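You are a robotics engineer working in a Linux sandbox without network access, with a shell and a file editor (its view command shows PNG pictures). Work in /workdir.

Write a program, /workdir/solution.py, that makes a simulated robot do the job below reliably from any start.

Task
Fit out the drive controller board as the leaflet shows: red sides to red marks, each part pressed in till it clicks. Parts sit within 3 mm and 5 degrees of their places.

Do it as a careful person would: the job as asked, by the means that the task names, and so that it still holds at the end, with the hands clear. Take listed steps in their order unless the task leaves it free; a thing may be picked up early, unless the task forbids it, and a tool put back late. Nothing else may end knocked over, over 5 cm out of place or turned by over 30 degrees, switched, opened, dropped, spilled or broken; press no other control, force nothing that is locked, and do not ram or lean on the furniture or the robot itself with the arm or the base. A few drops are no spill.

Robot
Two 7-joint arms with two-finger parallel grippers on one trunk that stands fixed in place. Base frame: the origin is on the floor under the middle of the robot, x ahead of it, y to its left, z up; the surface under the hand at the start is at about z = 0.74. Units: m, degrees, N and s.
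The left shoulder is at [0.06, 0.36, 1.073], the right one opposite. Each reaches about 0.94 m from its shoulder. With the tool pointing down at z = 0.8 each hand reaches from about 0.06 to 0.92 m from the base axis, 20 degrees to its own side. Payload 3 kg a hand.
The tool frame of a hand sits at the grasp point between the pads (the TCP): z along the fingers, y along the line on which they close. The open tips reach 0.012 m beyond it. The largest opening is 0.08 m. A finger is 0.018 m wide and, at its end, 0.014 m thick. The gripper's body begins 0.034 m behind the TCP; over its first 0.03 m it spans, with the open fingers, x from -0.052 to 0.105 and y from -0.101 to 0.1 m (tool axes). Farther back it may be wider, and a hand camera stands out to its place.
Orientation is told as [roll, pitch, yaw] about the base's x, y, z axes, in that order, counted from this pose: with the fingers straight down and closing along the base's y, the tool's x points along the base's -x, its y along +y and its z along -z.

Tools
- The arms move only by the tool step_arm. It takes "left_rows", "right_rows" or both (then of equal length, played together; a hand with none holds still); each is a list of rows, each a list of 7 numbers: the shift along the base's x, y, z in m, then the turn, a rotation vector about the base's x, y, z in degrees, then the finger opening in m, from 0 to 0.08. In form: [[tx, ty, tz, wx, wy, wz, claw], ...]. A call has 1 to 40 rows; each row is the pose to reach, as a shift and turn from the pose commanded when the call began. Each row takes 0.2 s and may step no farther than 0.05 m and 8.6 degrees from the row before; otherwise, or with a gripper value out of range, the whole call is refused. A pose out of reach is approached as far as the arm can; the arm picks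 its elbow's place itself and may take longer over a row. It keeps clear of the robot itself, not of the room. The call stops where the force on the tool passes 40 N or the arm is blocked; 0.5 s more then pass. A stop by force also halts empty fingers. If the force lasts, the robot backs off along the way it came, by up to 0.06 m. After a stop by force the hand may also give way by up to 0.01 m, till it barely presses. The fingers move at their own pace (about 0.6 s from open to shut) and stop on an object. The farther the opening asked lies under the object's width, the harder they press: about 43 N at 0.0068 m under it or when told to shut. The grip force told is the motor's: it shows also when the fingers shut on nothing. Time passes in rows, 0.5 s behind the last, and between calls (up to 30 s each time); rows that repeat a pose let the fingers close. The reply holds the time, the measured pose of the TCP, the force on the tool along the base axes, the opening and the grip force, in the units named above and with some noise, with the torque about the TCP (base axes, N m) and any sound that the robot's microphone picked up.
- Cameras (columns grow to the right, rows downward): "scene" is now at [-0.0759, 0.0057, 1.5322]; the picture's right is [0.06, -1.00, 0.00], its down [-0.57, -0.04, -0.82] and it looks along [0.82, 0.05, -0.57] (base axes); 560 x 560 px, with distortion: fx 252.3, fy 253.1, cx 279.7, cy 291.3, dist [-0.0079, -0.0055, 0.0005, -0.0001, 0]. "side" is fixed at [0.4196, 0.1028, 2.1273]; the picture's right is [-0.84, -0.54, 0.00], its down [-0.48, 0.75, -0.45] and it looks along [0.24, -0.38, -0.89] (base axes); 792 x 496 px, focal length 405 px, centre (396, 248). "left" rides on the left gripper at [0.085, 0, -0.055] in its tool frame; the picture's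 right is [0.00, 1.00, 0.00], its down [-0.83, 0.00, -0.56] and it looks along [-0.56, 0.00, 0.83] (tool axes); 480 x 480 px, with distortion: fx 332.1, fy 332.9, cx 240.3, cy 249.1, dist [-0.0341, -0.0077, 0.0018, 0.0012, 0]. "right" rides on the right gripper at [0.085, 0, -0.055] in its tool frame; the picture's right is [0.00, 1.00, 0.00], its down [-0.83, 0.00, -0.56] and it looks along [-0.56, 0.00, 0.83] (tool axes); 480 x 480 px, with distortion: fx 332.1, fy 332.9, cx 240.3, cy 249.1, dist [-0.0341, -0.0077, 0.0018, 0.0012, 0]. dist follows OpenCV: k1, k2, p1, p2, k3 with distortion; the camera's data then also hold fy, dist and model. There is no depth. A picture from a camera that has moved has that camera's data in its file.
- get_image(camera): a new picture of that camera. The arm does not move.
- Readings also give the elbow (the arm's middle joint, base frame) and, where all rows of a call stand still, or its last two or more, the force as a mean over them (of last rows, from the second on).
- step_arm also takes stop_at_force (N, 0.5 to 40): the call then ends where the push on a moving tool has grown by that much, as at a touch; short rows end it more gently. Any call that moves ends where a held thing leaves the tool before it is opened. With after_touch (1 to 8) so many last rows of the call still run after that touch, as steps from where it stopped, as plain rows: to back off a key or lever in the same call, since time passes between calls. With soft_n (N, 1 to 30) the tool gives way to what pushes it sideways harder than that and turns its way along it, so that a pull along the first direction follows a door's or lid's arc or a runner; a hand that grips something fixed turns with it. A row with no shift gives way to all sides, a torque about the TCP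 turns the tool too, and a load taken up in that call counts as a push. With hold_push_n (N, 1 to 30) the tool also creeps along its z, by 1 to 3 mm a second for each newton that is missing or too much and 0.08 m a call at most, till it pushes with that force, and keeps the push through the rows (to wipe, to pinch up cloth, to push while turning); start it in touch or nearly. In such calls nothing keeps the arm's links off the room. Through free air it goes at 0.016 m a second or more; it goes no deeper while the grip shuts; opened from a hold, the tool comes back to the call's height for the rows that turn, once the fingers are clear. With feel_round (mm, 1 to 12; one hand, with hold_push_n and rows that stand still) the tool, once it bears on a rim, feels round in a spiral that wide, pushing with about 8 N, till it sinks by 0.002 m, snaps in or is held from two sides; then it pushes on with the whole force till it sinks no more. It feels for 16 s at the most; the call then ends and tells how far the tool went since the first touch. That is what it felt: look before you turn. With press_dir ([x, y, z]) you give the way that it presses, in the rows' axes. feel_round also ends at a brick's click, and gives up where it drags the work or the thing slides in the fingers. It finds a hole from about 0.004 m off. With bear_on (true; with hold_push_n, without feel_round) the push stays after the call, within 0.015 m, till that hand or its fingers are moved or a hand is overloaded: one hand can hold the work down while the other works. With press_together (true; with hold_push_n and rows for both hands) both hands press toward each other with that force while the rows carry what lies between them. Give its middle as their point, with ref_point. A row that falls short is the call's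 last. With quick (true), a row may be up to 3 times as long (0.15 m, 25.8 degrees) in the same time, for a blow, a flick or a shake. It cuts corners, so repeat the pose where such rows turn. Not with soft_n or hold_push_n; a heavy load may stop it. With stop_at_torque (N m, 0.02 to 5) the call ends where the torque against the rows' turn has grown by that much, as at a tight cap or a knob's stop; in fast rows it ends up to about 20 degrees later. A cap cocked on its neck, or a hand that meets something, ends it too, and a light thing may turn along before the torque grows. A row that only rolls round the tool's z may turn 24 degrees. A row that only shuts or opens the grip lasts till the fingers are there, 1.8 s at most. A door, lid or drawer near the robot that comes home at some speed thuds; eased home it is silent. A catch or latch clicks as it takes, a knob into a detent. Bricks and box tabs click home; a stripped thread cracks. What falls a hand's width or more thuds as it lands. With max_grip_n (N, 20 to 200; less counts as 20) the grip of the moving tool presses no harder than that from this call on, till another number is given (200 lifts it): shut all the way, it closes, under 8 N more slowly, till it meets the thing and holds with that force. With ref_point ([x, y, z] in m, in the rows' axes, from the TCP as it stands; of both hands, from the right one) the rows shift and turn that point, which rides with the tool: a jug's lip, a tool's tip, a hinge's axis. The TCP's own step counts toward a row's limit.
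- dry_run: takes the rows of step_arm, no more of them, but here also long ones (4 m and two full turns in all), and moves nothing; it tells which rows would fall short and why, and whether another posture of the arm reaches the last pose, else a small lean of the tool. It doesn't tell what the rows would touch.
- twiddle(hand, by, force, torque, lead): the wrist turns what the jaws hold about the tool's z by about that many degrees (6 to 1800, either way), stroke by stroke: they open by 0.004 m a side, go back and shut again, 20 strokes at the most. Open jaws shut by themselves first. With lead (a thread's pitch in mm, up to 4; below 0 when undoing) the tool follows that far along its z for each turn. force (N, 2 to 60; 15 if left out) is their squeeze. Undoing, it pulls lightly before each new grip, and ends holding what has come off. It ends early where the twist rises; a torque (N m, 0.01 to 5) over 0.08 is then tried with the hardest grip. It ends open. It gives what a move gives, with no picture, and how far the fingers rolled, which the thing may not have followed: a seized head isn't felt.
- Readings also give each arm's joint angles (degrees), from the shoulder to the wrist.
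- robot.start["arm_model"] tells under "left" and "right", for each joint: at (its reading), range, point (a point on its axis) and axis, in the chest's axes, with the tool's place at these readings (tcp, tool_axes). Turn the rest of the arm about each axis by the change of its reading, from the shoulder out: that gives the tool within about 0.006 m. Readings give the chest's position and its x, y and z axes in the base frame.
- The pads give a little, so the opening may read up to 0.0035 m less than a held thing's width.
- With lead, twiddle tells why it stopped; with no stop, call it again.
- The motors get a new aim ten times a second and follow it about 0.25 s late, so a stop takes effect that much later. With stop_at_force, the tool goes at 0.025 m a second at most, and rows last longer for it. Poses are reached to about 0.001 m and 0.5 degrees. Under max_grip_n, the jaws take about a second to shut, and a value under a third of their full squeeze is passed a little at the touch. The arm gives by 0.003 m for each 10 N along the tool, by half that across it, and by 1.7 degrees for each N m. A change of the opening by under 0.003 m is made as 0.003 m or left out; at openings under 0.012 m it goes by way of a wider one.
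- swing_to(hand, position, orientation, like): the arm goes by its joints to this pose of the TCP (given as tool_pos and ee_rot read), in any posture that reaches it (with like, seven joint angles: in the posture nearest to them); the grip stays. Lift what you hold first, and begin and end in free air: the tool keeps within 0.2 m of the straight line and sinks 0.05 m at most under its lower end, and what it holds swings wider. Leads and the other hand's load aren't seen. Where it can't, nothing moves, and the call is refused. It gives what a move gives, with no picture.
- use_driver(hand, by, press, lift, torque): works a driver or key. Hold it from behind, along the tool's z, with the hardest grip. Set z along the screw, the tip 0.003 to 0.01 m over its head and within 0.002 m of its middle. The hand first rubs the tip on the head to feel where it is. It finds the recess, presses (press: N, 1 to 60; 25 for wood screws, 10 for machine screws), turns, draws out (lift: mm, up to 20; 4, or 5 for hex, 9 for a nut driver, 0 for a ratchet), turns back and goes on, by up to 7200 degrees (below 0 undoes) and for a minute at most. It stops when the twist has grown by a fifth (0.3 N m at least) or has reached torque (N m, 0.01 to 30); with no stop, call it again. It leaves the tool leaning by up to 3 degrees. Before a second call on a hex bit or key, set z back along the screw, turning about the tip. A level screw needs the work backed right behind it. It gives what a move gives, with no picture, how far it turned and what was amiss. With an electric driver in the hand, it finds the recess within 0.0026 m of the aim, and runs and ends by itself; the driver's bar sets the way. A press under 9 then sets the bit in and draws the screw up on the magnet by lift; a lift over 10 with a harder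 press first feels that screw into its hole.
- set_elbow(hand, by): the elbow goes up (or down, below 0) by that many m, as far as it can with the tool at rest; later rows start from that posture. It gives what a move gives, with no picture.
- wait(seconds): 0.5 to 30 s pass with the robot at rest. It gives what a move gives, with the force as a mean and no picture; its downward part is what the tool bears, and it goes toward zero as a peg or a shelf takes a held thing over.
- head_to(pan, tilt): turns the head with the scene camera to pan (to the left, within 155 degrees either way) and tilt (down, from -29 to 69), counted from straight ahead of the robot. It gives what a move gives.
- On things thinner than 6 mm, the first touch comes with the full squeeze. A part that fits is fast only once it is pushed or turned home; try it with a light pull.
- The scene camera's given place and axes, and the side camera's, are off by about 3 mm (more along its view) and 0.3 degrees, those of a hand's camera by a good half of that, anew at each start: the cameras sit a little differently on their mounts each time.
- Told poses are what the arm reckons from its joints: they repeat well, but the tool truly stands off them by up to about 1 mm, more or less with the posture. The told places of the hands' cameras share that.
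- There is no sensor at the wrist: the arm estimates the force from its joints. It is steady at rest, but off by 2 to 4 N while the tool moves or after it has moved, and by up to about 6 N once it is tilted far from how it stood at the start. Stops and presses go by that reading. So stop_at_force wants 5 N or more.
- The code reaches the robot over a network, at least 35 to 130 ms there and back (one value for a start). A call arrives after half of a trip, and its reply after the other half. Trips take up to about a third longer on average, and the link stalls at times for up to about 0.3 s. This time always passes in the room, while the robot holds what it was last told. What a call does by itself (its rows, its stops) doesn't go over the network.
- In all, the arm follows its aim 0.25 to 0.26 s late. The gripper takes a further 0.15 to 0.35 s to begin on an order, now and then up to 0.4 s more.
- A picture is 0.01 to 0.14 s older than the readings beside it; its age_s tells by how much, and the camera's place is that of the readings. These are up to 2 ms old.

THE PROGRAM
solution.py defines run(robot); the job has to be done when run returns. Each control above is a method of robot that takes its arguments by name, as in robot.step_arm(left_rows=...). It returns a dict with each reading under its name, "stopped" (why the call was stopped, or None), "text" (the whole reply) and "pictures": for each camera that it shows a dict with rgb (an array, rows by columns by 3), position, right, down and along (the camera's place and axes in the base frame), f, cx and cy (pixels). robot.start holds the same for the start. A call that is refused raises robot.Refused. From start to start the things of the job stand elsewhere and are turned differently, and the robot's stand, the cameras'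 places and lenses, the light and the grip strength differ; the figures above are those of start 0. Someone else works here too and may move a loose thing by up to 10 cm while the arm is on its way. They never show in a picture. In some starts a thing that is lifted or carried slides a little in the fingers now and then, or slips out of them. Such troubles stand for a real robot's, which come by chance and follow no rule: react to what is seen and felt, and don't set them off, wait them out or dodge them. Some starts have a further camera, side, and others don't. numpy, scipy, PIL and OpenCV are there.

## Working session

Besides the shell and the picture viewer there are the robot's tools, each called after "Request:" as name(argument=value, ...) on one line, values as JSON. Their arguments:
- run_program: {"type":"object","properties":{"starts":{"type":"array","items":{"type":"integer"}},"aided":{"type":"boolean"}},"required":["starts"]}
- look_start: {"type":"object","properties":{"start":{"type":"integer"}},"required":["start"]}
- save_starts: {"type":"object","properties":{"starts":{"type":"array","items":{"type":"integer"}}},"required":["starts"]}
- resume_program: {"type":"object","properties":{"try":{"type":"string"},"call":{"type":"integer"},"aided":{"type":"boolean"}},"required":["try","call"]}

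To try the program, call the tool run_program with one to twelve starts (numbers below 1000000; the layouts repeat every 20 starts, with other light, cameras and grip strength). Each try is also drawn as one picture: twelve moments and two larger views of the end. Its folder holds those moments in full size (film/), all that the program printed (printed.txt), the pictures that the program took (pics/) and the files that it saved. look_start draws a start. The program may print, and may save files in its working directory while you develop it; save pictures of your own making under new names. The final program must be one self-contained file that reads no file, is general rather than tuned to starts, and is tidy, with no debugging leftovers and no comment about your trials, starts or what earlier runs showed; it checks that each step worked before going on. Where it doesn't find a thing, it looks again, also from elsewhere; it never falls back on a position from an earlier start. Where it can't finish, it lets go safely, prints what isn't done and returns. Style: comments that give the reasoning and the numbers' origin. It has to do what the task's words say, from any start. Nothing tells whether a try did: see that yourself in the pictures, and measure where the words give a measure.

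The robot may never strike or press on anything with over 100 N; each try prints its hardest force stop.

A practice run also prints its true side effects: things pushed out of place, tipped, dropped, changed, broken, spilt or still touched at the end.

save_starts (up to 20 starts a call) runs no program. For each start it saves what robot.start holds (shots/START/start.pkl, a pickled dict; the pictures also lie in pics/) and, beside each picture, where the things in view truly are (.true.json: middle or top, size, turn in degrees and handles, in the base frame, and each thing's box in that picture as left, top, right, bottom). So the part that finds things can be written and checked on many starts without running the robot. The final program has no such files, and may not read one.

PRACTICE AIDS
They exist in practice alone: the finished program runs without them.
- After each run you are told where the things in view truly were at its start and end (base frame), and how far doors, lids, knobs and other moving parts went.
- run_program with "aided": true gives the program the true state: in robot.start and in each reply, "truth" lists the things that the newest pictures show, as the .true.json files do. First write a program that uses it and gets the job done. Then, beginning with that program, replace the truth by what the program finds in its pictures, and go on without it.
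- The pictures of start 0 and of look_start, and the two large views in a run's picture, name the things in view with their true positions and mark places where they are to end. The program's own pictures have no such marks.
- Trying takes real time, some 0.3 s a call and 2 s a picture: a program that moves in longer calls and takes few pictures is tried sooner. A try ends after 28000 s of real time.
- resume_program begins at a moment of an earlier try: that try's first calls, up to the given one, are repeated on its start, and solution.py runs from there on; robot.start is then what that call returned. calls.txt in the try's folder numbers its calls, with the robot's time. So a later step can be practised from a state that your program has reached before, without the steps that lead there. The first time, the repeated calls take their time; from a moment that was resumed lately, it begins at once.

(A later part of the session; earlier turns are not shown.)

```bash
cd /workdir && cat src/b_kit.py src/b_search.py
```

```text
# ------------------------------------------------------------------ the kit
# Sizes were measured in close pictures. A part's origin is the middle of its foot, the board's the
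# middle of its top; x runs to the right and y away from someone who reads the board's print.

PITCH = 2.54       # of header pins
HEADER_TOP = 8.2
MAT = -17.         # the mat's level under the board's top
BENCH = -28.       # and the bench's


@dataclass(eq=False)
class Kind:
    name: str
    shape: Shape
    socket: list          # solids of its socket, about the socket's middle
    rim: float            # height of the socket's mouth over the board
    depth: float          # how far the foot goes into it
    lead: float           # how far it goes in before the contacts hold it up
    width: float          # between the faces that are gripped, along x
    tips: float           # height of the fingertips over the foot when gripped
    press_at: tuple       # (x, z) of the spot on top that takes a push
    grip_x: float = 0.    # middle between the gripped faces
    room: float = 99.     # how far it goes in before the fingertips meet the socket
    pins: float = 0.      # length of pins that are too fine to search by
    pad: Shape = None     # the foam that it is stored in
    raised: float = 0.    # height of its foot over the mat in that foam
    period: float = 360.  # turn after which it is the same again


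def module(name, colour, length, depth, pins, rows, fittings, press_at, **grip):
    """A small circuit board on two rows of pins. The red row is the near one."""
    solids = [box(colour, 0, 0, length, depth, 8.4, 10.1), box('red', 0, 1.25 - depth / 2, length, 2.5, 10.1, 10.12)]
    socket = []
    for y, row_colour, traits in ((-rows / 2, 'red', ()), (rows / 2, 'black', ('vague',))):
        solids.append(box(row_colour, 0, y, pins * PITCH, PITCH, 6, 8.4))
        solids += [box('gold', (i - (pins - 1) / 2) * PITCH, y, .7, .7, 0, 6, *traits) for i in range(pins)]
        socket.append(box(row_colour, 0, y, pins * PITCH + 1.9, 4.15, 0, HEADER_TOP))
    # The thin edge has to lie well inside the pads, or they squeeze it out.
    grip = {'width': length, 'tips': 4., **grip}
    return Kind(name, Shape(solids + fittings), socket, HEADER_TOP, 6., 1.2, press_at=press_at, pins=6., **grip)


def foam(height):
    return Shape([box('black', 0, 0, 29, 24, -2, height)])


def terminal(colour, ways):
    width = ways * 5.08 + .8
    solids = [box(colour, 0, 1.6, width, 12.4, 7.5, 19.7), box('red', 0, -2.95, width - .6, 3.55, 15.1, 19.8),
              box(colour, 0, 0, width - 1, 7, 0, 7.5)]
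    for x in (np.arange(ways) - (ways - 1) / 2) * 5.08:  # a screw on top and a hole in the back for each wire
        solids += [box('steel', x, 2.2, 3.55, 3.55, 19.7, 19.9, 'round'),
                   box('black', x, 7.8, 3.2, .1, 11.2, 14.8, 'vague')]
    socket = [box(colour, 0, 0, width + 3.9, 10.8, 0, 8.5), box('red', 0, -6.3, width + 3.9, 1.85, 0, 7.8),
              box('black', 0, 0, width + 1.3, 8, 8.5, 8.52, 'vague')]
    return Kind(f'{colour} terminal block', Shape(solids), socket, 8.5, 7.5, 6., width, 11., (0, 19.7),
                pad=foam(7.), raised=1.)


def fuse(colour):
    solids = [box(colour, 0, 0, 5.4, 19.1, 18.3, 19.5), box(colour, 0, 0, 4.2, 18.5, 7.3, 18.3),
              *[box('grey', 0, y, .7, 5.2, 0, 7.3, 'vague') for y in (-4.6, 4.6)]]
    socket = [box('dark', 0, 0, 7, 21.9, 1.25, 8.7), box(colour, 0, 0, 10.2, 25.25, 0, 1.25),
              box('black', 0, 0, 3.3, 16.8, 8.7, 8.72)]
    return Kind(f'{colour} fuse', Shape(solids), socket, 8.7, 7., 1.4, 5.3, 10., (0, 19.4),
                pad=foam(7.2), raised=2., period=180.)


DRIVER = module('driver', 'purple', 20.35, 15.2, 8, 12.6, [box('navy', 0, 0, 9, 9, 10.1, 18.85)], (0, 18.85),
                width=9., tips=11.)
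PROCESSOR = module('processor', 'blue', 44, 17.9, 15, 15.2,
                   [box('dark', -19.25, 0, 8.8, 7.4, 10.1, 13.58, 'vague'),
                    box('steel', -19.25, 0, 8.8, 7.4, 13.58, 13.6), box('white', 12, 0, 4, 5.9, 10.1, 12.4),
                    box('black', 1.5, 0, 8.5, 8.5, 10.1, 11, 'round', 'vague')], (-2, 11), width=45.6, grip_x=-.8)
RADIO = module('radio', 'black', 33.9, 21.8, 8, 19.2,
               [box('dark', -4.1, 0, 17.9, 14.8, 10.1, 13.08, 'vague'), box('steel', -4.1, 0, 17.9, 14.8, 13.08, 13.1),
                *[box('gold', 9.3 + 1.5 * i, 0, .8, 15, 10.1, 10.12, 'vague') for i in range(4)]], (0, 13.1))
DISPLAY = module('display', 'teal', 40.1, 25.8, 6, 23.25, [box('black', 0, 0, 33.9, 18.9, 10.1, 12.9)], (0, 12.9))
GYRO = module('gyro', 'white', 22.05, 17.9, 8, 15.2,
              [box('black', 0, 0, 5, 5, 10.1, 11.1), box('orange', 7, .9, 3.3, 5.9, 10.1, 12.5)], (0, 12.5), room=3.5)
GREEN_TERMINAL, ORANGE_TERMINAL = terminal('green', 4), terminal('orange', 3)
RELAY = Kind('relay', Shape([box('grey', 0, 0, 22.45, 15.1, 9.4, 34), box('red', -8.5, 0, 4.1, 12.9, 34, 34.02),
                             box('grey', -7, 0, .9, 11, 0, 9.4, 'vague'), box('grey', 7, 0, .9, 6.5, 0, 9.4, 'vague')]),
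             [box('red', -7.05, 0, 14.1, 20.15, 0, 10.85), box('dark', 7.05, 0, 14.1, 20.15, 0, 10.85),
              box('black', -7, 0, 2.6, 13.2, 10.85, 10.87), box('black', 7, 0, 2.6, 8.8, 10.85, 10.87)],
             10.85, 8.6, 2., 22.5, 18., (0, 34), pad=foam(9.3), raised=2.)
KNOB = Kind('knob', Shape([box('black', 0, 0, 19, 19, 0, 16, 'round'), box('steel', 0, 0, 15, 15, 16, 16.25, 'round')]),
            [box('grey', 0, 0, 12.6, 12.6, 0, 5.48, 'vague'), box('steel', 0, 0, 12.6, 12.6, 5.48, 5.5),
             box('grey', 0, 0, 5.5, 5.5, 5.5, 20.5, 'round', 'vague')],
            20.5, 11.8, 10., 19., 4., (0, 16.25), period=1.)

# The leaflet's steps in their order: (kind, label, x, y on the board).
STEPS = [(ORANGE_TERMINAL, 'PACK', 84, 60.1),
         *[(GREEN_TERMINAL, f'MOTOR {i + 1}', 40 * i - 90, 60.1) for i in range(4)],
         *[(DRIVER, f'DRIVE {i + 1}', 40 * i - 90, 22) for i in range(4)],
         (fuse('red'), '10 A', 62, 24), (fuse('blue'), '15 A', 84, 24), (fuse('yellow'), '20 A', 106, 24),
         (RADIO, 'RADIO', -14, -16), (PROCESSOR, 'PROCESSOR', -78, -16),
         (DISPLAY, 'DISPLAY', -72, -53), (GYRO, 'GYRO', -10, -53),
         (RELAY, 'RELAY 1', 44, -16), (RELAY, 'RELAY 2', 90, -16),
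         (KNOB, 'SPEED', 50, -53)]

SOCKETS = [[(colour, np.add(low, (x, y, 0)), np.add(high, (x, y, 0)), traits)
            for colour, low, high, traits in kind.socket] for kind, _, x, y in STEPS]
BARE_BOARD = [box('board', 0, 0, 235.6, 151.6, -1.6, 0)]
BOARD = Shape(sum(SOCKETS, BARE_BOARD))
# The same in pieces, with the ground and the metal plate that the board is screwed to.
SCENERY = [Shape(solids) for solids in ([box('mat', 0, 0, 1200, 800, BENCH, MAT, 'vague')], BARE_BOARD,
                                        [box('steel', 0, 0, 250, 166, MAT, -10)], *SOCKETS)]


def seat_pose(board, step, above=0.):
    """Pose of a step's part with its foot so far over the socket's mouth."""
    kind, _, x, y = step
    return board @ shifted(x, y, kind.rim + above)


def home_pose(board, step):
    return seat_pose(board, step, -step[0].depth)


# ------------------------------------------------------------------ finding a part in any pose

FOUND = .75  # a find's merit: about 1 for a part, and under this for look-alikes


class Relief:
    """The board with what is fitted, and its ground: as models, and as a map of heights with cells of 1 mm."""
    ORIGIN = np.array([150, 100, 0])

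    def __init__(self, board, fitted):
        self.board, self.fitted = board, fitted
        self.things = [(shape, board) for shape in SCENERY] + fitted
        self.heights = np.full((300, 400), BENCH, np.float32)
        self.heights[:, 290:] += 2.5 * np.arange(110)  # the leaflet leans back from 190 mm behind the board's middle
        for shape, pose in self.things[1:]:
            place = (inv(board) @ pose)[:3, 3] + self.ORIGIN
            for low, high in zip(shape.low + place, shape.high + place):
                cells = self.heights[round(low[0]):round(high[0]), round(low[1]):round(high[1])]
                np.maximum(cells, high[2], out=cells)

    def over(self, points, margin=0, floor=MAT):
        """How high these points lie over all that is within margin of them, on a ground at the level floor."""
        heights = cv2.dilate(np.maximum(self.heights, floor), np.ones((2 * margin + 1,) * 2))
        x, y, z = np.moveaxis(apply(inv(self.board), points) + self.ORIGIN, -1, 0)
        return z - heights[np.clip(x, 0, 299).astype(int), np.clip(y, 0, 399).astype(int)]

    def over_ground(self, points):
        """The same where the ground isn't known: the mat ends about a hand's edge before the board."""
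        return np.where(apply(inv(self.board), points)[..., 1] < -95, self.over(points, floor=BENCH), self.over(points))


def tones(image):
    """Log brightness and two colour differences relative to it, so that shade changes only the first."""
    light = np.maximum(image[..., :1] * (5 / 3), 0) + 6
    return np.concatenate([np.log(light), image[..., 1:] / light], -1).astype(np.float32)


def painted(colour):
    """The tones of a model's colour as pictures show it on average: somewhat darker and paler."""
    return tones(colour) * np.float32([1, .85, .85]) - np.float32([.25, 0, 0])


def likeness(seen, expected, light=.4, hue=.07, pale=.2):
    """Log density of the tones seen, given how far brightness, hue and (by glare) saturation may stray."""
    strength = np.hypot(expected[..., 1], expected[..., 2]) + 1e-6
    off = seen - expected
    along = (off[..., 1] * expected[..., 1] + off[..., 2] * expected[..., 2]) / strength
    across_squared, spread = off[..., 1] ** 2 + off[..., 2] ** 2 - along ** 2, hue + pale * strength
    square = (off[..., 0] / light) ** 2 + (along / spread) ** 2 + across_squared / hue ** 2
    return -5 * np.log1p(square / 7) - np.log(15 * light * spread * hue)  # Student's law, for its wide tails


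class Evidence:
    """Tells for each pixel of a view how well it goes with the known things, and how far off they are."""
    GROUND, BOARD, PLATE = range(3)  # the first of the things

    def __init__(self, view, things):
        self.view = view
        self.matrix = np.array([[view.focal[0], 0, view.centre[0]], [0, view.focal[1], view.centre[1]], [0, 0, 1]])
        seen = cv2.undistort(view.image, self.matrix, np.array(view.distortion, float))
        self.tones = tones(cv2.GaussianBlur(seen, (0, 0), .7))
        self.depth, which, expected = self.draw([*things, (view.fingers, view.tool)])
        self.depth[which == len(things)], self.depth[which == self.GROUND] = 0, 600
        # A model may lie a pixel off.
        self.known = np.max([np.where(np.roll(which, shift, (0, 1)) <= self.BOARD, -9,
                                      likeness(self.tones, np.roll(expected, shift, (0, 1))))
                             for shift in ((0, 0), (0, 1), (0, -1), (1, 0), (-1, 0))], 0)
        grey = np.hypot(self.tones[..., 1], self.tones[..., 2]) < .22
        self.known[(which == self.PLATE) & grey] = 3.5  # bare metal may have any brightness
        self.admit(which == self.BOARD, which == self.BOARD, .2, .06)
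        mat = self.admit(which == self.GROUND, (which == self.GROUND) & grey, .08, .03)
        self.lighting = mat - painted(COLOURS['mat'])
        # Whatever else is common on the ground, like foam or wood, is no sign of a part either.
        bins = tuple(np.clip(self.tones * (8, 14, 14) + (-14, 16, 16), 0, 39).astype(int).transpose(2, 0, 1))
        common = np.zeros((40, 40, 40))
        np.add.at(common, bins, (self.known < 0) * (which == self.GROUND) * 8 * 14 * 14 / which.size)
        self.otherwise = np.logaddexp(self.known, np.log(ndimage.gaussian_filter(common, .8)[bins] / 2 + .1))
        # Edges as the cosine and sine of twice their angle, so that they can be blurred. All clear
        # edges count the same, but those of known things nothing.
        dx, dy = (cv2.Sobel(self.tones * np.float32([1, 1.5, 1.5]), -1, i, 1 - i, scale=1 / 8) for i in (1, 0))
        xx, yy, xy = (dx * dx).sum(2), (dy * dy).sum(2), (dx * dy).sum(2)
        novel = cv2.dilate(cv2.GaussianBlur(np.float32(self.known < 1.5), (0, 0), 1.5), np.ones((5, 5)))
        usual = xx + yy + cv2.dilate(xx + yy, np.ones((5, 5))) / 3 + .025 ** 2
        self.edges = np.array([yy - xx, -2 * xy]) * novel / usual

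    def draw(self, things):
        """Pictures of these things: their distance, their number and their tones."""
        view = self.view
        rows, columns = np.indices(self.tones.shape[:2])
        rays = np.dstack([columns, rows, np.ones_like(rows)]) @ inv(self.matrix).T @ view.camera[:3, :3].T
        depths, which, colours = np.full(rows.shape, 600, np.float32), 0 * rows, np.zeros_like(self.tones)
        for i, (shape, pose) in enumerate(things):
            corners = apply(inv(view.camera) @ pose, shape.corners)
            pixels = ((corners / np.maximum(corners[:, 2:], 1)) @ self.matrix.T)[:, :2]
            (left, top), (right, bottom) = np.clip([pixels.min(0), pixels.max(0) + 2], 0, 1e4).astype(int)
            window = np.s_[top:bottom, left:right] if corners[:, 2].min() > 1 else np.s_[:, :]
            if rays[window].size:
                depth, _, colour = shape.cast(pose, view.eye, rays[window].reshape(-1, 3))
                nearer = depth.reshape(depths[window].shape) < depths[window]
                depths[window][nearer], colours[window][nearer] = depth[nearer.ravel()], colour[nearer.ravel()]
                which[window][nearer] = i
        return depths, which, painted(colours)

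    def admit(self, surface, sample, light, hue):
        """Takes a plain surface as known, lit or in shadow, and returns its tones from place to place.

        The lamp and its glare change them slowly across the picture, so they are a running median of
        the sample. Black and white squares in place of all other pixels leave that median as it is.
        """
        small = np.clip((self.tones[::4, ::4] - (4, 0, 0)) * 80 + 128, 0, 255)
        small = np.where(sample[::4, ::4, None], small, np.indices(small.shape[:2]).sum(0)[..., None] % 2 * 255)
        small = cv2.medianBlur(np.rint(small).astype(np.uint8), 25).astype(np.float32)
        local = (cv2.resize(small, surface.shape[::-1]) - 128) / 80 + np.float32([4, 0, 0])
        plain = np.logaddexp(likeness(self.tones, local, light, hue) - .3,
                             likeness(self.tones, local - np.float32([.45, 0, 0]), .25, hue * 1.3, .3) - 2)
        near = cv2.dilate(np.uint8(surface), np.ones((3, 3))) > 0
        self.known[near] = np.maximum(self.known, plain)[near]
        return local

    def pixels(self, local):
        """For columns of points in the camera's frame: their index in a flattened picture, and if they show."""
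        height, width = self.depth.shape
        column, row = ((local[..., i, :] / local[..., 2, :] * np.float32(self.matrix[i, i])
                        + np.float32(self.matrix[i, 2] + .5)).astype(np.int32) for i in (0, 1))
        pixel = np.where((column > 0) & (column < width) & (row > 0) & (row < height), row * width + column, 0)
        return pixel, (pixel > 0) & (local[..., 2, :] < self.depth.ravel()[pixel] + 2)

    def read(self, picture, points, hidden):
        """A picture's values at points of the base frame."""
        pixel, shown = self.pixels(apply(inv(self.view.camera), points).swapaxes(-1, -2))
        return np.where(shown, picture.ravel()[pixel], hidden)

    def favour(self, colours):
        """For each colour, in light and in shade: how much each pixel speaks for it, from -1 to 1."""
        maps = []
        for colour, shade in product(colours, (1, SIDE_LIGHT)):
            expected = painted(colour * shade)
            like = likeness(self.tones, expected)
            misfit = like - likeness(expected, expected)
            if shade == 1:  # an upward face is lit like the mat about it
                like = np.logaddexp(like, likeness(self.tones, expected + self.lighting, .1, .04) - .7)
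            maps.append(np.maximum(like - self.otherwise, misfit * .7 - .7))
        return np.tanh(np.float32(maps) / 3)


class Looks:
    """What a kind of part shows toward each of many directions, as points on its faces and on its edges."""
    FACE, EDGE = 120, 60

    def __init__(self, kind):
        shape = kind.shape
        self.colours, colour_of = np.unique(shape.colour, axis=0, return_inverse=True)
        k = np.arange(400) + .5
        z, angle = 1 - k / 200, k * np.pi * (3 - np.sqrt(5))  # a Fibonacci lattice on the sphere
        self.directions = np.c_[np.sqrt(1 - z * z) * np.cos(angle), np.sqrt(1 - z * z) * np.sin(angle), z]
        self.radius = norm(np.ptp(shape.bounds, axis=0)) / 2
        grid = plane_grid((-1, -1), (1, 1), 0, 1 / 22).reshape(-1, 3) * self.radius
        askew = frame((30, -10, 0))  # lit like this, all three sides of a box differ
        tables, channels = [], []
        for direction in self.directions:
            eye = shape.middle + 200 * direction
            rays = Rotation.align_vectors(direction, UP)[0].apply(grid) - 200 * direction
            distance, solid, _ = shape.cast(np.eye(4), eye, rays)
            hits = np.flatnonzero(np.isfinite(distance))
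            # Small marks tell which way round it lies, so they get more than their share of the points.
            colour = colour_of[solid[hits]]
            share = np.cumsum((np.bincount(colour)[colour] + len(hits) / 12) ** -.6)
            chosen = hits[np.searchsorted(share, np.linspace(0, share[-1], self.FACE))]
            points, solid = eye + rays[chosen] * distance[chosen, None], solid[chosen]
            outward = (points - (shape.low + shape.high)[solid] / 2) / (shape.high - shape.low)[solid]
            normals = np.where(np.abs(outward) == np.abs(outward).max(1)[:, None], np.sign(outward), 0)
            edges, tangents, _, _ = shape.outline(askew, apply(askew, eye), ground='foreign')
            chosen = np.flatnonzero(edges[:, 2] > kind.pins - .1)
            chosen = chosen[np.linspace(0, len(chosen) - 1, self.EDGE).astype(int)]
            tables.append(((np.vstack([points, edges[chosen]]) - shape.middle).T, normals.T, tangents[chosen].T, len(hits)))
            channels.append(2 * colour_of[solid])
        self.points, self.normals, self.tangents, self.area = map(np.float32, zip(*tables))
        self.channel, self.area = np.array(channels), self.area / self.area.mean()
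        # Points of the body, which stays out of a socket even where the foot is in one.
        body = self.points[:, :, :self.FACE].transpose(0, 2, 1).reshape(-1, 3)
        self.body = np.random.default_rng(0).choice(body[body[:, 2] + shape.middle[2] > min(kind.depth, 9)], 40)


looks_of = cache(Looks)


class Search:
    """Looks for one kind of part in any pose, by trying many poses on the evidence of several views."""
    QUARTER_TURNS = Rotation.create_group('O')

    def __init__(self, kind, views, relief, random):
        self.shape, self.looks, self.views, self.relief, self.random = kind.shape, looks_of(kind), views, relief, random
        self.evidence = [Evidence(view, relief.things) for view in views]
        self.favours = [seen.favour(self.looks.colours) for seen in self.evidence]
        # Blurred maps draw a rough pose in; sharp ones tell near poses apart.
        self.soft, self.sharp = ([(ndimage.gaussian_filter(favour, (0, blur, blur)),
                                   ndimage.gaussian_filter(seen.edges, (0, blur, blur)) * gain)
                                  for seen, favour in zip(self.evidence, self.favours)]
                                 for blur, gain in ((2, 2.2), (.7, 1.2)))

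    def score(self, maps, turns, middles):
        """How well the faces' colours and the edges' directions bear out each pose, less its sinking into things."""
        looks, face, total = self.looks, Looks.FACE, 0
        for seen, (favour, edges) in zip(self.evidence, maps):
            eye, axes = seen.view.eye, seen.view.camera[:3, :3]
            k = (np.float32(np.einsum('nij,ni->nj', turns, eye - middles)) @ np.float32(looks.directions.T)).argmax(1)
            rotation, middle = np.float32(axes.T @ turns), np.float32((middles - eye) @ axes)
            pixel, shown = seen.pixels(rotation @ looks.points[k] + middle[..., None])
            shaded = (np.float32(turns[:, 2:]) @ looks.normals[k])[:, 0] < .55
            faces = favour.ravel()[(looks.channel[k] + shaded) * seen.depth.size + pixel[:, :face]]
            flatten = rotation[:, :2] - middle[:, :2, None] / middle[:, 2:, None] * rotation[:, 2:]
            x, y = (flatten @ looks.tangents[k]).transpose(1, 0, 2)
            cos, sin = edges.reshape(2, -1)[:, pixel[:, face:]]
            lines = (cos * (x * x - y * y) + sin * 2 * x * y) / (x * x + y * y + .01)
            total += np.where(shown[:, :face], faces, -.05).mean(1) * looks.area[k] * .8
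            total += (lines * shown[:, face:]).mean(1)
        sunk = -self.relief.over_ground(looks.body @ turns.transpose(0, 2, 1) + middles[:, None])
        return total / len(self.evidence) - np.clip(sunk - 1, 0, 3).mean(1) * .6

    def improve(self, turns, middles, *rounds):
        """Each round keeps so many poses, and of so many random variations of each the best."""
        for keep, tries, spread, maps in rounds:
            wobble = self.random.normal(0, spread, (keep * tries, 6))
            wobble[::tries] = 0
            each = np.repeat(np.arange(keep), tries)
            turns = Rotation.from_rotvec(wobble[:, :3] * 14, degrees=True) * turns[each]
            middles = middles[each] + wobble[:, 3:] * 2
            scores = self.score(maps, turns.as_matrix(), middles)
            best = scores.reshape(keep, tries).argmax(1) + np.arange(keep) * tries
            best = best[np.argsort(-scores[best])]
            turns, middles, scores = turns[best], middles[best], scores[best]
        return turns, middles, scores

    def blobs(self, centre, reach):
        """Yields places about the centre where all views show a patch of the part's colours, best first."""
        floor, size = self.relief.board[2, 3] + MAT, self.looks.radius * .55
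        places = np.vstack([plane_grid(centre[:2] - reach, centre[:2] + reach, floor + z, 3).reshape(-1, 3)
                            for z in range(-9, 46, 3)])
        places = places[self.relief.over_ground(places) > 0]
        share = np.bincount(self.looks.channel.ravel() // 2, minlength=len(self.looks.colours)) / self.looks.channel.size
        votes = 0
        for seen, favour in zip(self.evidence, self.favours):
            patches = np.maximum(np.maximum(favour[::2], favour[1::2]), -.15) + .15
            patches = cv2.GaussianBlur(np.tensordot(np.float32(share), patches, 1), (0, 0), size)
            patches -= cv2.GaussianBlur(patches, (0, 0), size * 2.5) * .6
            votes += np.log(.03 + np.maximum(0, seen.read(patches, places, .03)))
        while votes.max() > -99:
            peak = places[votes.argmax()]
            votes[norm((places - peak) * (1, 1, .6), axis=1) < self.looks.radius * .8] = -99
            yield peak

    def rough(self, place):
        """Rough poses at a place, begun from ones that lie flat and ones that lie anyhow."""
        flat = self.QUARTER_TURNS[self.random.integers(24, size=1500)]
        turns = Rotation.concatenate([Rotation.from_rotvec(self.random.uniform(0, 7, (1500, 1)) * UP) * flat,
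                                      Rotation.random(2500, self.random)])
        middles = place + self.random.normal(0, self.looks.radius / 6, (4000, 3))
        return self.improve(turns, middles, (4000, 1, 0, self.soft), (200, 5, 1, self.soft), (100, 8, .7, self.soft))

    def fine(self, turns, middles):
        """Yields (merit, pose) for the best few different poses that come of rough ones."""
        rounds = (70, 20, .6, self.soft), (50, 25, .4, self.soft), (30, 30, .3, self.sharp), (20, 30, .2, self.sharp)
        turns, middles, _ = self.improve(turns, middles, (100, 12, .8, self.soft), *rounds[:2])
        # A box looks much the same turned by quarters, so those turns of the best pose get two chances each.
        flipped, pivot = turns[0] * self.QUARTER_TURNS, self.looks.body.mean(0)
        middles = np.vstack([middles[:26], *[middles[0] + turns[0].apply(pivot) - flipped.apply(pivot)] * 2])
        turns = Rotation.concatenate([turns[:26], flipped, flipped])
        turns, middles, _ = self.improve(turns, middles, (74, 20, .7, self.soft), *rounds)
        tried = []
        for turn, middle in zip(turns, middles):
            if len(tried) < 4 and all((turn * other.inv()).magnitude() > .2 for other in tried):
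                tried.append(turn)
                start = frame(turn.as_rotvec(degrees=True), middle) @ shifted(*-self.shape.middle)
                pose, support = fit(self.shape, self.views, start, (8, 8, 8, 3, 3, 3), reach=3,
                                    others=[(BOARD, self.relief.board), *self.relief.fitted])
                score = self.score(self.sharp, pose[None, :3, :3], apply(pose, self.shape.middle)[None])[0]
                yield score + support / 2, pose

    def run(self, centre, reach):
        """What is found within reach of the centre: (merit, pose), best first and only one for each place."""
        seeds = sorted(map(self.rough, islice(self.blobs(centre, reach), 14)), key=lambda seed: -seed[2][0])
        finds = sorted((find for seed in seeds[:6] for find in self.fine(*seed[:2])), key=lambda find: -find[0])
        middles = [apply(pose, self.shape.middle) for _, pose in finds]
        return [find for i, find in enumerate(finds) if all(norm(middles[i] - other) > 11 for other in middles[:i])]
```

```bash
cd /workdir && cat src/a_vision.py
```

```text
"""Fits out the drive controller board as its leaflet shows.

Board and parts are modelled as coloured boxes and cylinders. A model is found in a
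hand camera's picture by correlation and then fitted to the picture's edges. Each
part is measured again in the fingers, in one picture with its socket, set onto the
socket lightly and only pressed once it is felt to go in. A part that slips out is
searched for in any pose, stood up again on a bare spot of the board and then fitted.

Lengths are in mm, angles in degrees, forces in N. A pose is a 4 x 4 matrix.
"""
from contextlib import suppress
from dataclasses import dataclass
from functools import cache
from itertools import islice, product

import cv2
import numpy as np
from numpy.linalg import inv, norm
from scipy import ndimage
from scipy.optimize import least_squares
from scipy.spatial import ConvexHull
from scipy.spatial.transform import Rotation


# ------------------------------------------------------------------ poses

UP = np.array([0, 0, 1.])


def frame(turn=(0, 0, 0), shift=(0, 0, 0)):
    """A pose from a rotation vector and a shift, or many poses from many of them."""
    pose = np.tile(np.eye(4), (*np.broadcast_shapes(np.shape(turn), np.shape(shift))[:-1], 1, 1))
    pose[..., :3, :3] = Rotation.from_rotvec(turn, degrees=True).as_matrix()
    pose[..., :3, 3] = shift
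    return pose


def shifted(x=0., y=0., z=0.):
    return frame(shift=(x, y, z))


def turn_of(pose):
    return Rotation.from_matrix(pose[:3, :3]).as_rotvec(degrees=True)


def yaw_of(pose):
    return np.degrees(np.arctan2(pose[..., 1, 0] - pose[..., 0, 1], pose[..., 0, 0] + pose[..., 1, 1]))


def tilt_of(pose):
    return angle_of(pose[..., 2, 2])


def angle_of(cosine):
    return np.degrees(np.arccos(np.clip(cosine, -1, 1)))


def apply(pose, points):
    """Points carried by a pose; by many poses, a set of points for each."""
    shift = pose[:3, 3] if pose.ndim == 2 else pose[..., None, :3, 3]
    return np.asarray(points) @ pose[..., :3, :3].swapaxes(-1, -2) + shift


def turned(pose, turn, about):
    """The pose turned about a point, both given in the base frame."""
    return frame(turn, about) @ frame(shift=-np.asarray(about, float)) @ pose


def unit(vectors):
    return vectors / np.maximum(norm(vectors, axis=-1, keepdims=True), 1e-9)


def wrap(angle, period=360):
    return (angle + period / 2) % period - period / 2


def lattice(*axes):
    return np.array(list(product(*axes)), float)


# ------------------------------------------------------------------ models

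# Brightness and two colour differences. Brightness counts less, since shadow and glare change it.
OPPONENT = np.array([[.2, .2, .2], [.707, -.707, 0], [.408, .408, -.816]], np.float32)
# Colours of upward faces as the hand cameras show them; upright faces are darker by SIDE_LIGHT.
COLOURS = {name: np.float32(rgb) @ OPPONENT.T for name, rgb in dict(
    red=(200, 40, 35), black=(35, 35, 35), dark=(60, 60, 60), grey=(125, 125, 125),
    steel=(165, 165, 160), white=(205, 205, 200), gold=(190, 150, 50), mat=(95, 100, 105),
    board=(30, 90, 45), green=(60, 165, 70), orange=(220, 110, 30), yellow=(210, 180, 35),
    blue=(35, 75, 170), navy=(25, 45, 115), purple=(100, 45, 135), teal=(25, 135, 140),
    foreign=(255, 120, 255)).items()}
SIDE_LIGHT = .6


def box(colour, x, y, width, depth, bottom, top, *traits):
    """One solid of a model. Traits: 'round' (a cylinder), 'vague' (its edges aren't used)."""
    return colour, (x - width / 2, y - depth / 2, bottom), (x + width / 2, y + depth / 2, top), traits


class Shape:
    """A model made of solids, with sample points along their edges."""

    def __init__(self, solids):
        self.colour = np.array([COLOURS[solid[0]] for solid in solids])
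        self.low, self.high = (np.array([solid[i] for solid in solids], float) for i in (1, 2))
        self.round = np.flatnonzero(['round' in solid[3] for solid in solids])
        self.sharp = np.flatnonzero(['vague' not in solid[3] for solid in solids])
        self.bounds = np.array([self.low.min(0), self.high.max(0)])
        self.middle = self.bounds.mean(0)
        self.corners = lattice(*self.bounds.T)
        self.fixed_edges = [edge for i in self.sharp for edge in self._edges_of(i)]

    def _edges_of(self, i):
        """Runs of (points, tangents, solid), a point each mm. A decal has only its top edges."""
        low, size = self.low[i], self.high[i] - self.low[i]
        levels = (1,) if size[2] < .3 else (0, 1)
        if i in self.round:
            angle = np.linspace(0, 2 * np.pi, int(np.pi * size[0]), endpoint=False)
            cos, sin = np.cos(angle), np.sin(angle)
            for z in levels:
                yield low + size * np.c_[.5 + cos / 2, .5 + sin / 2, z + 0 * cos], np.c_[-sin, cos, 0 * cos], i
            return
        for axis in np.flatnonzero(size > 1.5):
            count = max(1, int((size[axis] - 1) / (1 if size[axis] < 100 else 3)))
            first, second = (k for k in range(3) if k != axis)
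            for a in (0, 1):
                for b in levels if second == 2 else (0, 1):
                    share = np.empty((count, 3))
                    share[:, axis] = .5 + ((np.arange(count) + .5) / count - .5) * (1 - 1 / size[axis])
                    share[:, first], share[:, second] = a, b
                    yield low + size * share, np.tile(np.eye(3)[axis], (count, 1)), i

    def edges(self, eye):
        """All edge points with their tangents and solids, the cylinders' flanks as seen from eye."""
        runs = list(self.fixed_edges)
        for i in np.intersect1d(self.round, self.sharp):
            middle, size = (self.low[i] + self.high[i]) / 2, self.high[i] - self.low[i]
            away = eye[:2] - middle[:2]
            z = np.arange(self.low[i, 2] + 1, self.high[i, 2] - .5)
            for sign in (-1, 1) if len(z) and norm(away) > size[0] else ():
                angle = np.arctan2(away[1], away[0]) + sign * np.arccos(size[0] / 2 / norm(away))
                place = middle[:2] + size[0] / 2 * np.array([np.cos(angle), np.sin(angle)])
                runs.append((np.c_[np.tile(place, (len(z), 1)), z], np.tile([0, 0, 1.], (len(z), 1)), i))
        return (np.vstack([run[0] for run in runs]), np.vstack([run[1] for run in runs]),
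                np.concatenate([np.full(len(run[0]), run[2]) for run in runs]))

    def cast(self, pose, eye, rays):
        """For rays from eye (base frame): distance to the first hit (or inf), its solid and colour."""
        eye, rays = apply(inv(pose), eye), (rays @ pose[:3, :3]).astype(np.float32)
        rays[np.abs(rays) < 1e-9] = 1e-9
        ends = [(side - eye).astype(np.float32).T[:, :, None] / rays.T[:, None] for side in (self.low, self.high)]
        enter, leave = np.minimum(*ends), np.maximum(*ends)
        for i in self.round:
            offset = eye[:2] - (self.low[i, :2] + self.high[i, :2]) / 2
            a, b = (rays[:, :2] ** 2).sum(1), rays[:, :2] @ offset
            root = b * b - a * (offset @ offset - (self.high[i, 0] - self.low[i, 0]) ** 2 / 4)
            enter[:2, i] = np.where(root > 0, (-b - np.sqrt(np.abs(root))) / a, np.inf)
            leave[:2, i] = (-b + np.sqrt(np.abs(root))) / a
        distance = enter.max(0)
        distance[(distance > leave.min(0)) | (distance < 0)] = np.inf
        solid, each = distance.argmin(0), np.arange(len(rays))
        light = SIDE_LIGHT + (1 - SIDE_LIGHT) * np.abs(pose[2, enter[:, solid, each].argmax(0)])
        return distance[solid, each], solid, self.colour[solid] * light[:, None].astype(np.float32)

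    def outline(self, pose, eye, others=(), ground='mat'):
        """The edge points that can be seen from eye: (points, tangents, across, expected colour step)."""
        points, tangents, solids = self.edges(apply(inv(pose), eye))
        sight = apply(pose, points) - eye
        across = np.cross(unit(sight), tangents @ pose[:3, :3].T)
        lengthwise, across = norm(across, axis=1) < .25, unit(across)
        # A ray a quarter mm to either side of each point tells what meets at that edge.
        rays = unit(np.vstack([sight + across / 4, sight - across / 4]))
        distance, hit, colour = self.cast(pose, eye, rays)
        own = np.isfinite(distance) & (hit == np.tile(solids, 2))
        colour[np.isinf(distance)] = COLOURS[ground]
        for other, other_pose in others:
            nearer, _, other_colour = other.cast(other_pose, eye, rays)
            front = nearer < distance
            colour[front], distance[front], own[front] = other_colour[front], nearer[front], False
        step = np.subtract(*colour.reshape(2, -1, 3))
        keep = (np.abs(distance.reshape(2, -1).min(0) - norm(sight, axis=1)) < 1.2) & \
            own.reshape(2, -1).any(0) & (norm(step, axis=1) > 8) & ~lengthwise
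        return points[keep], tangents[keep], (across @ pose[:3, :3])[keep], step[keep]


def fingers(gap):
    """Both fingers as the camera sees them: tips of 18 x 14 mm and their shanks.

    They get a margin, except on the pads, which give and so leave a held part's edges in sight.
    """
    return Shape([box('black', 0, side * (gap / 2 + out), width, thick, back, tip, 'vague')
                  for side in (-1, 1)
                  for out, width, thick, back, tip in ((8.1, 20, 14.2, -11, 12.8), (13, 24, 18, -60, -5))])


# ------------------------------------------------------------------ pictures

class View:
    """A hand camera's picture, with the poses of the camera and the tool that go with it."""

    def __init__(self, picture, tool, mount, gap):
        self.image = picture['rgb'].astype(np.float32) @ OPPONENT.T
        self.focal = np.array([picture['f'], picture.get('fy', picture['f'])])
        self.centre = np.array([picture['cx'], picture['cy']])
        self.distortion = picture.get('dist', (0,) * 5)
        self.tool, self.camera, self.fingers = tool, tool @ mount, fingers(gap)
        self.eye = self.camera[:3, 3]

    def project(self, points):
        local = apply(inv(self.camera), points)
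        x, y = (local[..., i] / np.maximum(local[..., 2], 1) for i in (0, 1))
        k1, k2, p1, p2, k3 = self.distortion
        r2 = np.minimum(x * x + y * y, 2)  # the lens model folds back far outside the picture
        radial = 1 + r2 * (k1 + r2 * (k2 + r2 * k3))
        return self.centre + self.focal * np.stack([x * radial + 2 * p1 * x * y + p2 * (r2 + 2 * x * x),
                                                    y * radial + 2 * p2 * x * y + p1 * (r2 + 2 * y * y)], -1)

    def inside(self, pixels, margin=6):
        return ((pixels > margin) & (pixels < np.array(self.image.shape[1::-1]) - 1 - margin)).all(-1)

    def rays(self, points):
        return unit(points.reshape(-1, 3) - self.eye)

    def shows(self, points):
        """Which points lie in the picture and not behind a finger."""
        finger = self.fingers.cast(self.tool, self.eye, self.rays(points))[0].reshape(points.shape[:-1])
        return self.inside(self.project(points)) & (finger > norm(points - self.eye, axis=-1))

    def sample(self, pixels):
        return cv2.remap(self.image, pixels.astype(np.float32), None, cv2.INTER_CUBIC,
                         borderMode=cv2.BORDER_REPLICATE)


def plane_grid(low, high, z, cell):
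    x, y = np.meshgrid(*(np.arange(a, b, cell) for a, b in zip(low, high)), indexing='ij')
    return np.stack([x, y, np.full_like(x, z)], -1)


def paint(view, shape, pose, points, ground, others=()):
    """The colours that the camera should see toward these points, and where they are the shape's."""
    rays = view.rays(points)
    distance, _, colour = shape.cast(pose, view.eye, rays)
    own = np.isfinite(distance)
    colour[~own] = COLOURS[ground]
    for other, other_pose in others:
        nearer, _, other_colour = other.cast(other_pose, view.eye, rays)
        front = nearer < distance
        colour[front], distance[front], own[front] = other_colour[front], nearer[front], False
    return colour.reshape(points.shape), own.reshape(points.shape[:-1])


def match(view, shape, poses, radius, cell, ground='mat', pad=None):
    """Slides each of these poses up to radius over the level and returns (correlation, pose) of the best.

    Picture and model are both projected onto the level plane through the shape's middle. The
    model's picture takes in a rim of background, which holds the pad that it may stand in.
    """
    rim = 3
    z = apply(poses[0], shape.middle)[2]
    corners = np.vstack([apply(pose, shape.corners) for pose in poses]) - view.eye
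    outline = view.eye[:2] + corners[:, :2] * ((z - view.eye[2]) / np.minimum(corners[:, 2:], -10))
    steps = int(np.ceil(radius / cell))
    border = (steps + rim + 1) * cell
    whole = plane_grid(outline.min(0) - border, outline.max(0) + border, z, cell)
    inner = whole[steps:whole.shape[0] - steps, steps:whole.shape[1] - steps]
    seen = cv2.GaussianBlur(view.sample(view.project(whole)), (0, 0), .6)
    best = 0., poses[0]
    for pose in poses:
        colour, own = paint(view, shape, pose, inner, ground, [(pad, pose)] if pad else ())
        mask = cv2.dilate(own.astype(np.float32), np.ones((2 * rim + 1,) * 2, np.uint8))
        model = cv2.GaussianBlur(colour, (0, 0), .9)
        model = (model - (model * mask[..., None]).sum((0, 1)) / mask.sum()) * mask[..., None]
        sums = cv2.filter2D(np.dstack([seen, (seen ** 2).sum(2)]), -1, mask, anchor=(0, 0))
        sums = sums[:2 * steps + 1, :2 * steps + 1]
        spread = sums[..., 3] - (sums[..., :3] ** 2).sum(2) / mask.sum()
        # A likeness with under half of the model's contrast is grain or shading, so it is marked down.
        energy = (model ** 2).sum()
        score = cv2.matchTemplate(seen, model, cv2.TM_CCORR) / np.sqrt(energy * np.maximum(spread, energy / 4))
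        peak = np.unravel_index(score.argmax(), score.shape)
        if score[peak] > best[0]:
            best = float(score[peak]), shifted(*(np.array(peak) - steps) * cell) @ pose
    return best


def visible_edges(view, shape, pose, others, ground):
    """The shape's outline as far as it lies in the picture and clear of the fingers."""
    edges = shape.outline(pose, view.eye, others, ground)
    points, across = apply(pose, edges[0]), edges[2] @ pose[:3, :3].T
    keep = view.shows(points + across / 4) & view.shows(points - across / 4)
    return [each[keep] for each in edges]


def edge_offsets(view, pixels, normals, step, reach):
    """How far along its normal each edge really lies (pixels), and how clear it is (0 to 1)."""
    places = np.arange(-reach - 1.5, reach + 1.6, .5)
    line = pixels[:, None] + places[:, None] * normals[:, None]
    along = normals[:, None, ::-1] * (1, -1)
    contrast = norm(step, axis=1)[:, None]
    profile = (sum(view.sample(line + k * along) for k in (-1, 0, 1)) * (step / contrast)[:, None]).sum(2) / 3
    slope = (profile[:, 3:-1] - profile[:, 1:-3]) / 2 + (profile[:, 4:] - profile[:, :-4]) / 4
    before, here, after, places = slope[:, :-2], slope[:, 1:-1], slope[:, 2:], places[3:-3]
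    # Among slopes of the expected colour the nearer one wins; more than the expected contrast earns nothing.
    merit = np.where((here >= before) & (here > after),
                     np.minimum(here, .6 * contrast) * np.exp(-.75 * (places / reach) ** 2), 0)
    pick = np.arange(len(merit)), merit.argmax(1)
    before, here, after = before[pick], here[pick], after[pick]
    clear = np.where(merit[pick] > 0, np.clip((here - 2) / 12, 0, 1), 0)
    offset = places[pick[1]] + (before - after) / 4 / np.minimum(before - 2 * here + after, -1e-6)
    return np.where(clear > 0, offset, 0), clear


def fit(shape, views, prior, sigma, start=None, reach=4, others=(), ground='mat', in_hand=False):
    """Fits a pose to the edges in these views; returns it with the share of edges that bear it out.

    sigma tells how well the prior is known: three turns, three shifts, in the shape's axes. With
    in_hand, poses are in the tool's frame. An edge is found to about half a pixel, but some thirty
    points along it err alike, so each counts as if it were good to three pixels.
    """
    pose, support = (prior if start is None else start), 0.
    stiffness = np.diag((3 / np.array(sigma, float)) ** 2)
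    for k, span in enumerate(np.maximum(2, reach * np.array([1, .8, .6, .5, .4, 0, 0]))):
        worlds = [view.tool @ pose if in_hand else pose for view in views]
        if k % 3 == 0 and k < 6:
            edges = [visible_edges(view, shape, world, others, ground) for view, world in zip(views, worlds)]
        strayed = inv(prior) @ pose
        normal, right = stiffness.copy(), -stiffness @ np.r_[turn_of(strayed), strayed[:3, 3]]
        found = [[]]
        for view, world, (points, tangents, across, step) in zip(views, worlds, edges):
            if not len(points):
                continue
            pixels = view.project(apply(world, points))
            slopes = np.stack([view.project(apply(world, points + axis / 100)) - pixels for axis in np.eye(3)], 2) * 100
            normals = np.einsum('nij,nj->ni', slopes, tangents)[:, ::-1] * (1, -1)
            normals *= (np.sign(np.einsum('nij,nj,ni->n', slopes, across, normals)) / norm(normals, axis=1))[:, None]
            offset, clear = edge_offsets(view, pixels, normals, step, span)
            weight = clear / (1 + (offset / (.45 * span)) ** 2) ** 2
            pull = np.einsum('nij,ni->nj', slopes, normals)
            jacobian = np.c_[np.radians(np.cross(points, pull)), pull]
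            normal += jacobian.T @ (jacobian * weight[:, None])
            right += jacobian.T @ (weight * offset)
            found.append((clear > .1) & (np.abs(offset) < 1))
        change = np.linalg.solve(normal, right)
        pose = pose @ frame(change[:3], change[3:])
        support = np.concatenate(found).sum() / max(20, sum(map(len, found)))
    return pose, support
```

```bash
cd /workdir && ls runs | tail -15; cat dev/loc.py | head -30; grep -l "NOT THERE" runs/012*/trace.txt | xargs grep -c "NOT THERE"
```

```text
010_start8
010_start9
011_start0
012_start20
012_start21
012_start22
012_start23
012_start24
012_start25
012_start26
012_start27
012_start28
012_start29
012_start30
012_start31
import sys
_N=__name__; __name__='x'
exec(open('/workdir/dev/drops.py').read())
try: D=pickle.load(open('/tmp/drops.pkl','rb')); D=None
except Exception: pass
D=list(drops()); __name__=_N
def setup(d):
    st=d['state']; b=st['board']; fitted=[(STEPS[i][0].shape,seat_pose(b,STEPS[i],-STEPS[i][0].depth)) for i in st['done']]
    b2,su=fit(BOARD,d['views'],b,(.15,.15,1,3,3,.6),reach=5,others=fitted)
    if su>.5: b=b2
    fitted=[(STEPS[i][0].shape,seat_pose(b,STEPS[i],-STEPS[i][0].depth)) for i in st['done']]
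    return Relief(b,fitted)
def one(i):
    d=D[i]; k=d['step'][0]; t0=time.time(); b=setup(d)
    R=Search(k,d['views'],b,np.random.default_rng(0)).run(d['at'],110)
    return R,None,b,(time.time()-t0,)
def show(i,R,T):
    d=D[i]; k=d['step'][0]; out=[]
    for sc,p in R[:2]:
        m=apply(p,k.shape.middle); tilt=tilt_of(p)
        t=min(d['truth'],key=lambda t:norm(np.array(t['centre'])*1000-m),default=None); e=norm(np.array(t['centre'])*1000-m) if t else 99
        out.append('%.2f %s'%(sc,('ok%d/%d'%(tilt,t['tilt']) if e<2.5 and abs(tilt-t['tilt'])<8 else 'BAD%.0f,%d/%d'%(e,tilt,t['tilt'])) if e<15 else '?%d'%tilt))
    print(i,d['step'][1],' | '.join(out),flush=True)
def job(i):
    R,ev,b,T=one(i); return i,R,T
def many(idx):
    import multiprocessing as mp; out={}
    cv2.setNumThreads(1)
    idx=sorted(idx,key=lambda i:D[i]['step'][0].name)
    with mp.get_context('fork').Pool(2) as p:
runs/012_start23/trace.txt:2
runs/012_start25/trace.txt:3
runs/012_start26/trace.txt:161
runs/012_start27/trace.txt:2
runs/012_start29/trace.txt:7
runs/012_start30/trace.txt:7
```

```bash
cd /workdir && grep -n -m12 "NOT THERE" runs/012_start26/trace.txt | cut -c1-330; n=$(grep -n "NOT THERE" runs/012_start26/trace.txt | grep -v "stopped" | head -1 | cut -d: -f1); sed -n "$((n-10)),$((n+3))p" runs/012_start26/trace.txt | cut -c1-260; head -3 runs/012_start26/calls.txt | cut -c1-300
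```

```text
21:  #12 t29 l feel_board<calibrate pos [ 633.6 -143.2  780.4] d [-0.51  0.57 11.46] [-0.1, 0.0, 0.1] F [-0.6, 0.7, 2.7] gap 0.0 NOT THERE ["stopped in row 5 (left hand): the force on the tool changed by as much as was asked; the commanded pose now lies on the row's line, as far along as the tool got"]
38:  #23 t53 r feel_board<calibrate pos [ 633.8 -139.4  780. ] d [-1.03  0.11  9.6 ] [0.0, -0.1, 0.1] F [1.2, -1.1, 1.0] gap 0.0 NOT THERE ["stopped in row 6 (right hand): the force on the tool changed by as much as was asked; the commanded pose now lies on the row's line, as far along as the tool got"]
85:  #56 t125 r lay_down<retrieve pos [ 635.  -139.   787.6] d [0.23 0.25 2.45] [0.1, -14.9, -105.0] F [1.5, -0.9, 1.5] gap 20.5 NOT THERE ["stopped in row 7 (right hand): the force on the tool changed by as much as was asked; the commanded pose now lies on the row's line, as far along as the tool got"]
148:  #105 t242 r lay_down<retrieve pos [ 635.  -138.7  790.3] d [0.26 0.42 2.18] [0.0, 30.0, -30.1] F [-0.3, 0.4, 1.3] gap 18.3 NOT THERE ["stopped in row 7 (right hand): the force on the tool changed by as much as was asked; the commanded pose now lies on the row's line, as far along as the tool got"]
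234:  #173 t390 r lay_down<retrieve pos [ 635.1 -140.2  782.9] d [ 0.22 -0.79  2.52] [0.1, 0.0, 150.1] F [-1.2, -0.2, 1.8] gap 18.6 NOT THERE ["stopped in row 7 (right hand): the force on the tool changed by as much as was asked; the commanded pose now lies on the row's line, as far along as the tool got"]
256:  #192 t435 r lay_down<retrieve pos [ 635.3 -138.5  782.3] d [0.31 0.77 1.09] [-0.2, 55.1, -120.3] F [-1.3, -0.4, 0.5] gap 20.1 NOT THERE ["stopped in row 7 (right hand): the force on the tool changed by as much as was asked; the commanded pose now lies on the row's line, as far along as the tool got"]
277:  #209 t473 r lay_down<retrieve pos [ 634.6 -139.5  790.7] d [ 0.08 -0.2   2.06] [-0.1, -25.1, 149.9] F [-0.1, 0.2, 1.7] gap 18.3 NOT THERE ["stopped in row 7 (right hand): the force on the tool changed by as much as was asked; the commanded pose now lies on the row's line, as far along as the tool got"]
299:  #228 t518 r lay_down<retrieve pos [ 635.3 -139.2  796. ] d [ 0.44 -0.03  1.73] [0.2, 49.8, -119.7] F [-0.8, 0.0, 0.5] gap 20.1 NOT THERE ["stopped in row 7 (right hand): the force on the tool changed by as much as was asked; the commanded pose now lies on the row's line, as far along as the tool got"]
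302:  #231 t523 r travel<look_at pos [ 633.1 -127.2  847.8] d [  2.63 -21.78 -15.25] [6.9, 33.4, -97.7] F [-1.8, 0.8, -2.9] gap 79.7 NOT THERE ['right hand out of reach, approached as far as the arm can: row 6 (row 6: joint 5, 6 at its end (1 is at the shoulder); short by 0.004 m and 7.0 degrees)']
304:  #233 t524 r travel<look_at pos [ 631.8 -127.7  849. ] d [  1.33  29.4  -14.05] [7.5, 33.5, -96.9] F [-0.2, 2.0, -1.8] gap 79.7 NOT THERE ['right hand out of reach, approached as far as the arm can: row 1 (row 1: joint 5, 6 at its end (1 is at the shoulder); short by 0.001 m and 6.0 degrees)']
306:  #235 t525 r travel<look_at pos [ 632.  -128.5  849.2] d [ 19.62   2.76 -13.85] [8.1, 33.1, -95.7] F [-1.3, 1.1, -3.0] gap 79.7 NOT THERE ['right hand out of reach, approached as far as the arm can: row 1 (row 1: joint 5, 6 at its end (1 is at the shoulder); short by 0.001 m and 6.0 degrees)']
333:  #257 t537 r recover<persist pos [ 631.1 -128.7  857.9] d [ -0.9  -0.2 -21.3] [8.6, 33.1, -95.5] F [-0.6, 1.6, -2.6] gap 79.7 NOT THERE ['right hand out of reach, approached as far as the arm can: row 2 (row 2: joint 5, 6 at its end (1 is at the shoulder); short by 0.006 m and 0.0 degrees)']
  #221 t504 r travel<reach_for pos [ 626.  -154.3  809.4] d [ 0.14 -0.45 -0.28] [-0.1, -28.3, 60.1] F [-2.2, 0.7, -1.3] gap 27.0  
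  #222 t506 r reach_for<retrieve pos [ 626.2 -154.1  783.8] d [ 0.26 -0.2   0.12] [-0.1, -28.3, 60.1] F [-1.9, 0.5, -0.2] gap 27.0  
  #223 look 54 retrieve<advance
  FIT green terminal block retrieve<advance [54] d [-0.15  0.07 -0.06  0.02  0.05 -0.01] sup 0.67 at [ 639.22 -130.69  775.33]
  #224 t508 r grip<close_on pos [ 626.2 -154.1  783.9] d [ 0.26 -0.2   0.22] [-0.1, -28.3, 60.1] F [-1.8, 0.6, -0.1] gap 20.1  
  #225 t508 r close_on<retrieve pos [ 626.  -153.8  796.8] d [ 0.06  0.1  -0.88] [-0.1, -28.3, 60.1] F [-0.1, 0.1, -2.9] gap 20.1  
  #227 t516 r travel<lay_down pos [ 635.1 -139.5  806.1] d [ 0.24 -0.33 -0.17] [0.3, 49.8, -119.7] F [0.3, 1.0, -1.7] gap 20.1  
  #228 t518 r lay_down<retrieve pos [ 635.3 -139.2  796. ] d [ 0.44 -0.03  1.73] [0.2, 49.8, -119.7] F [-0.8, 0.0, 0.5] gap 20.1 NOT THERE ["stopped in row 7 (right hand): the force on the tool changed by as much as was asked; the commanded pose now lies on th
  #229 t520 r grip<release pos [ 635.4 -139.2  796. ] d [0.1 0.  0. ] [0.2, 49.8, -119.7] F [-0.7, 0.3, 0.3] gap 27.0  
  #230 t521 r release<lay_down pos [ 635.1 -139.   826.3] d [-0.2  0.2  0.3] [0.2, 49.8, -119.7] F [-0.9, 1.3, -1.5] gap 27.0  
  #231 t523 r travel<look_at pos [ 633.1 -127.2  847.8] d [  2.63 -21.78 -15.25] [6.9, 33.4, -97.7] F [-1.8, 0.8, -2.9] gap 79.7 NOT THERE ['right hand out of reach, approached as far as the arm can: row 6 (row 6: joint 5, 6 at its end (1 is at the shoulder); 
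  #232 look 55 look_at<search
  #233 t524 r travel<look_at pos [ 631.8 -127.7  849. ] d [  1.33  29.4  -14.05] [7.5, 33.5, -96.9] F [-0.2, 2.0, -1.8] gap 79.7 NOT THERE ['right hand out of reach, approached as far as the arm can: row 1 (row 1: joint 5, 6 at its end (1 is at the shoulder); 
  #234 look 56 look_at<search
1 1.8 s step_arm
2 4.0 s step_arm
3 4.1 s get_image
```

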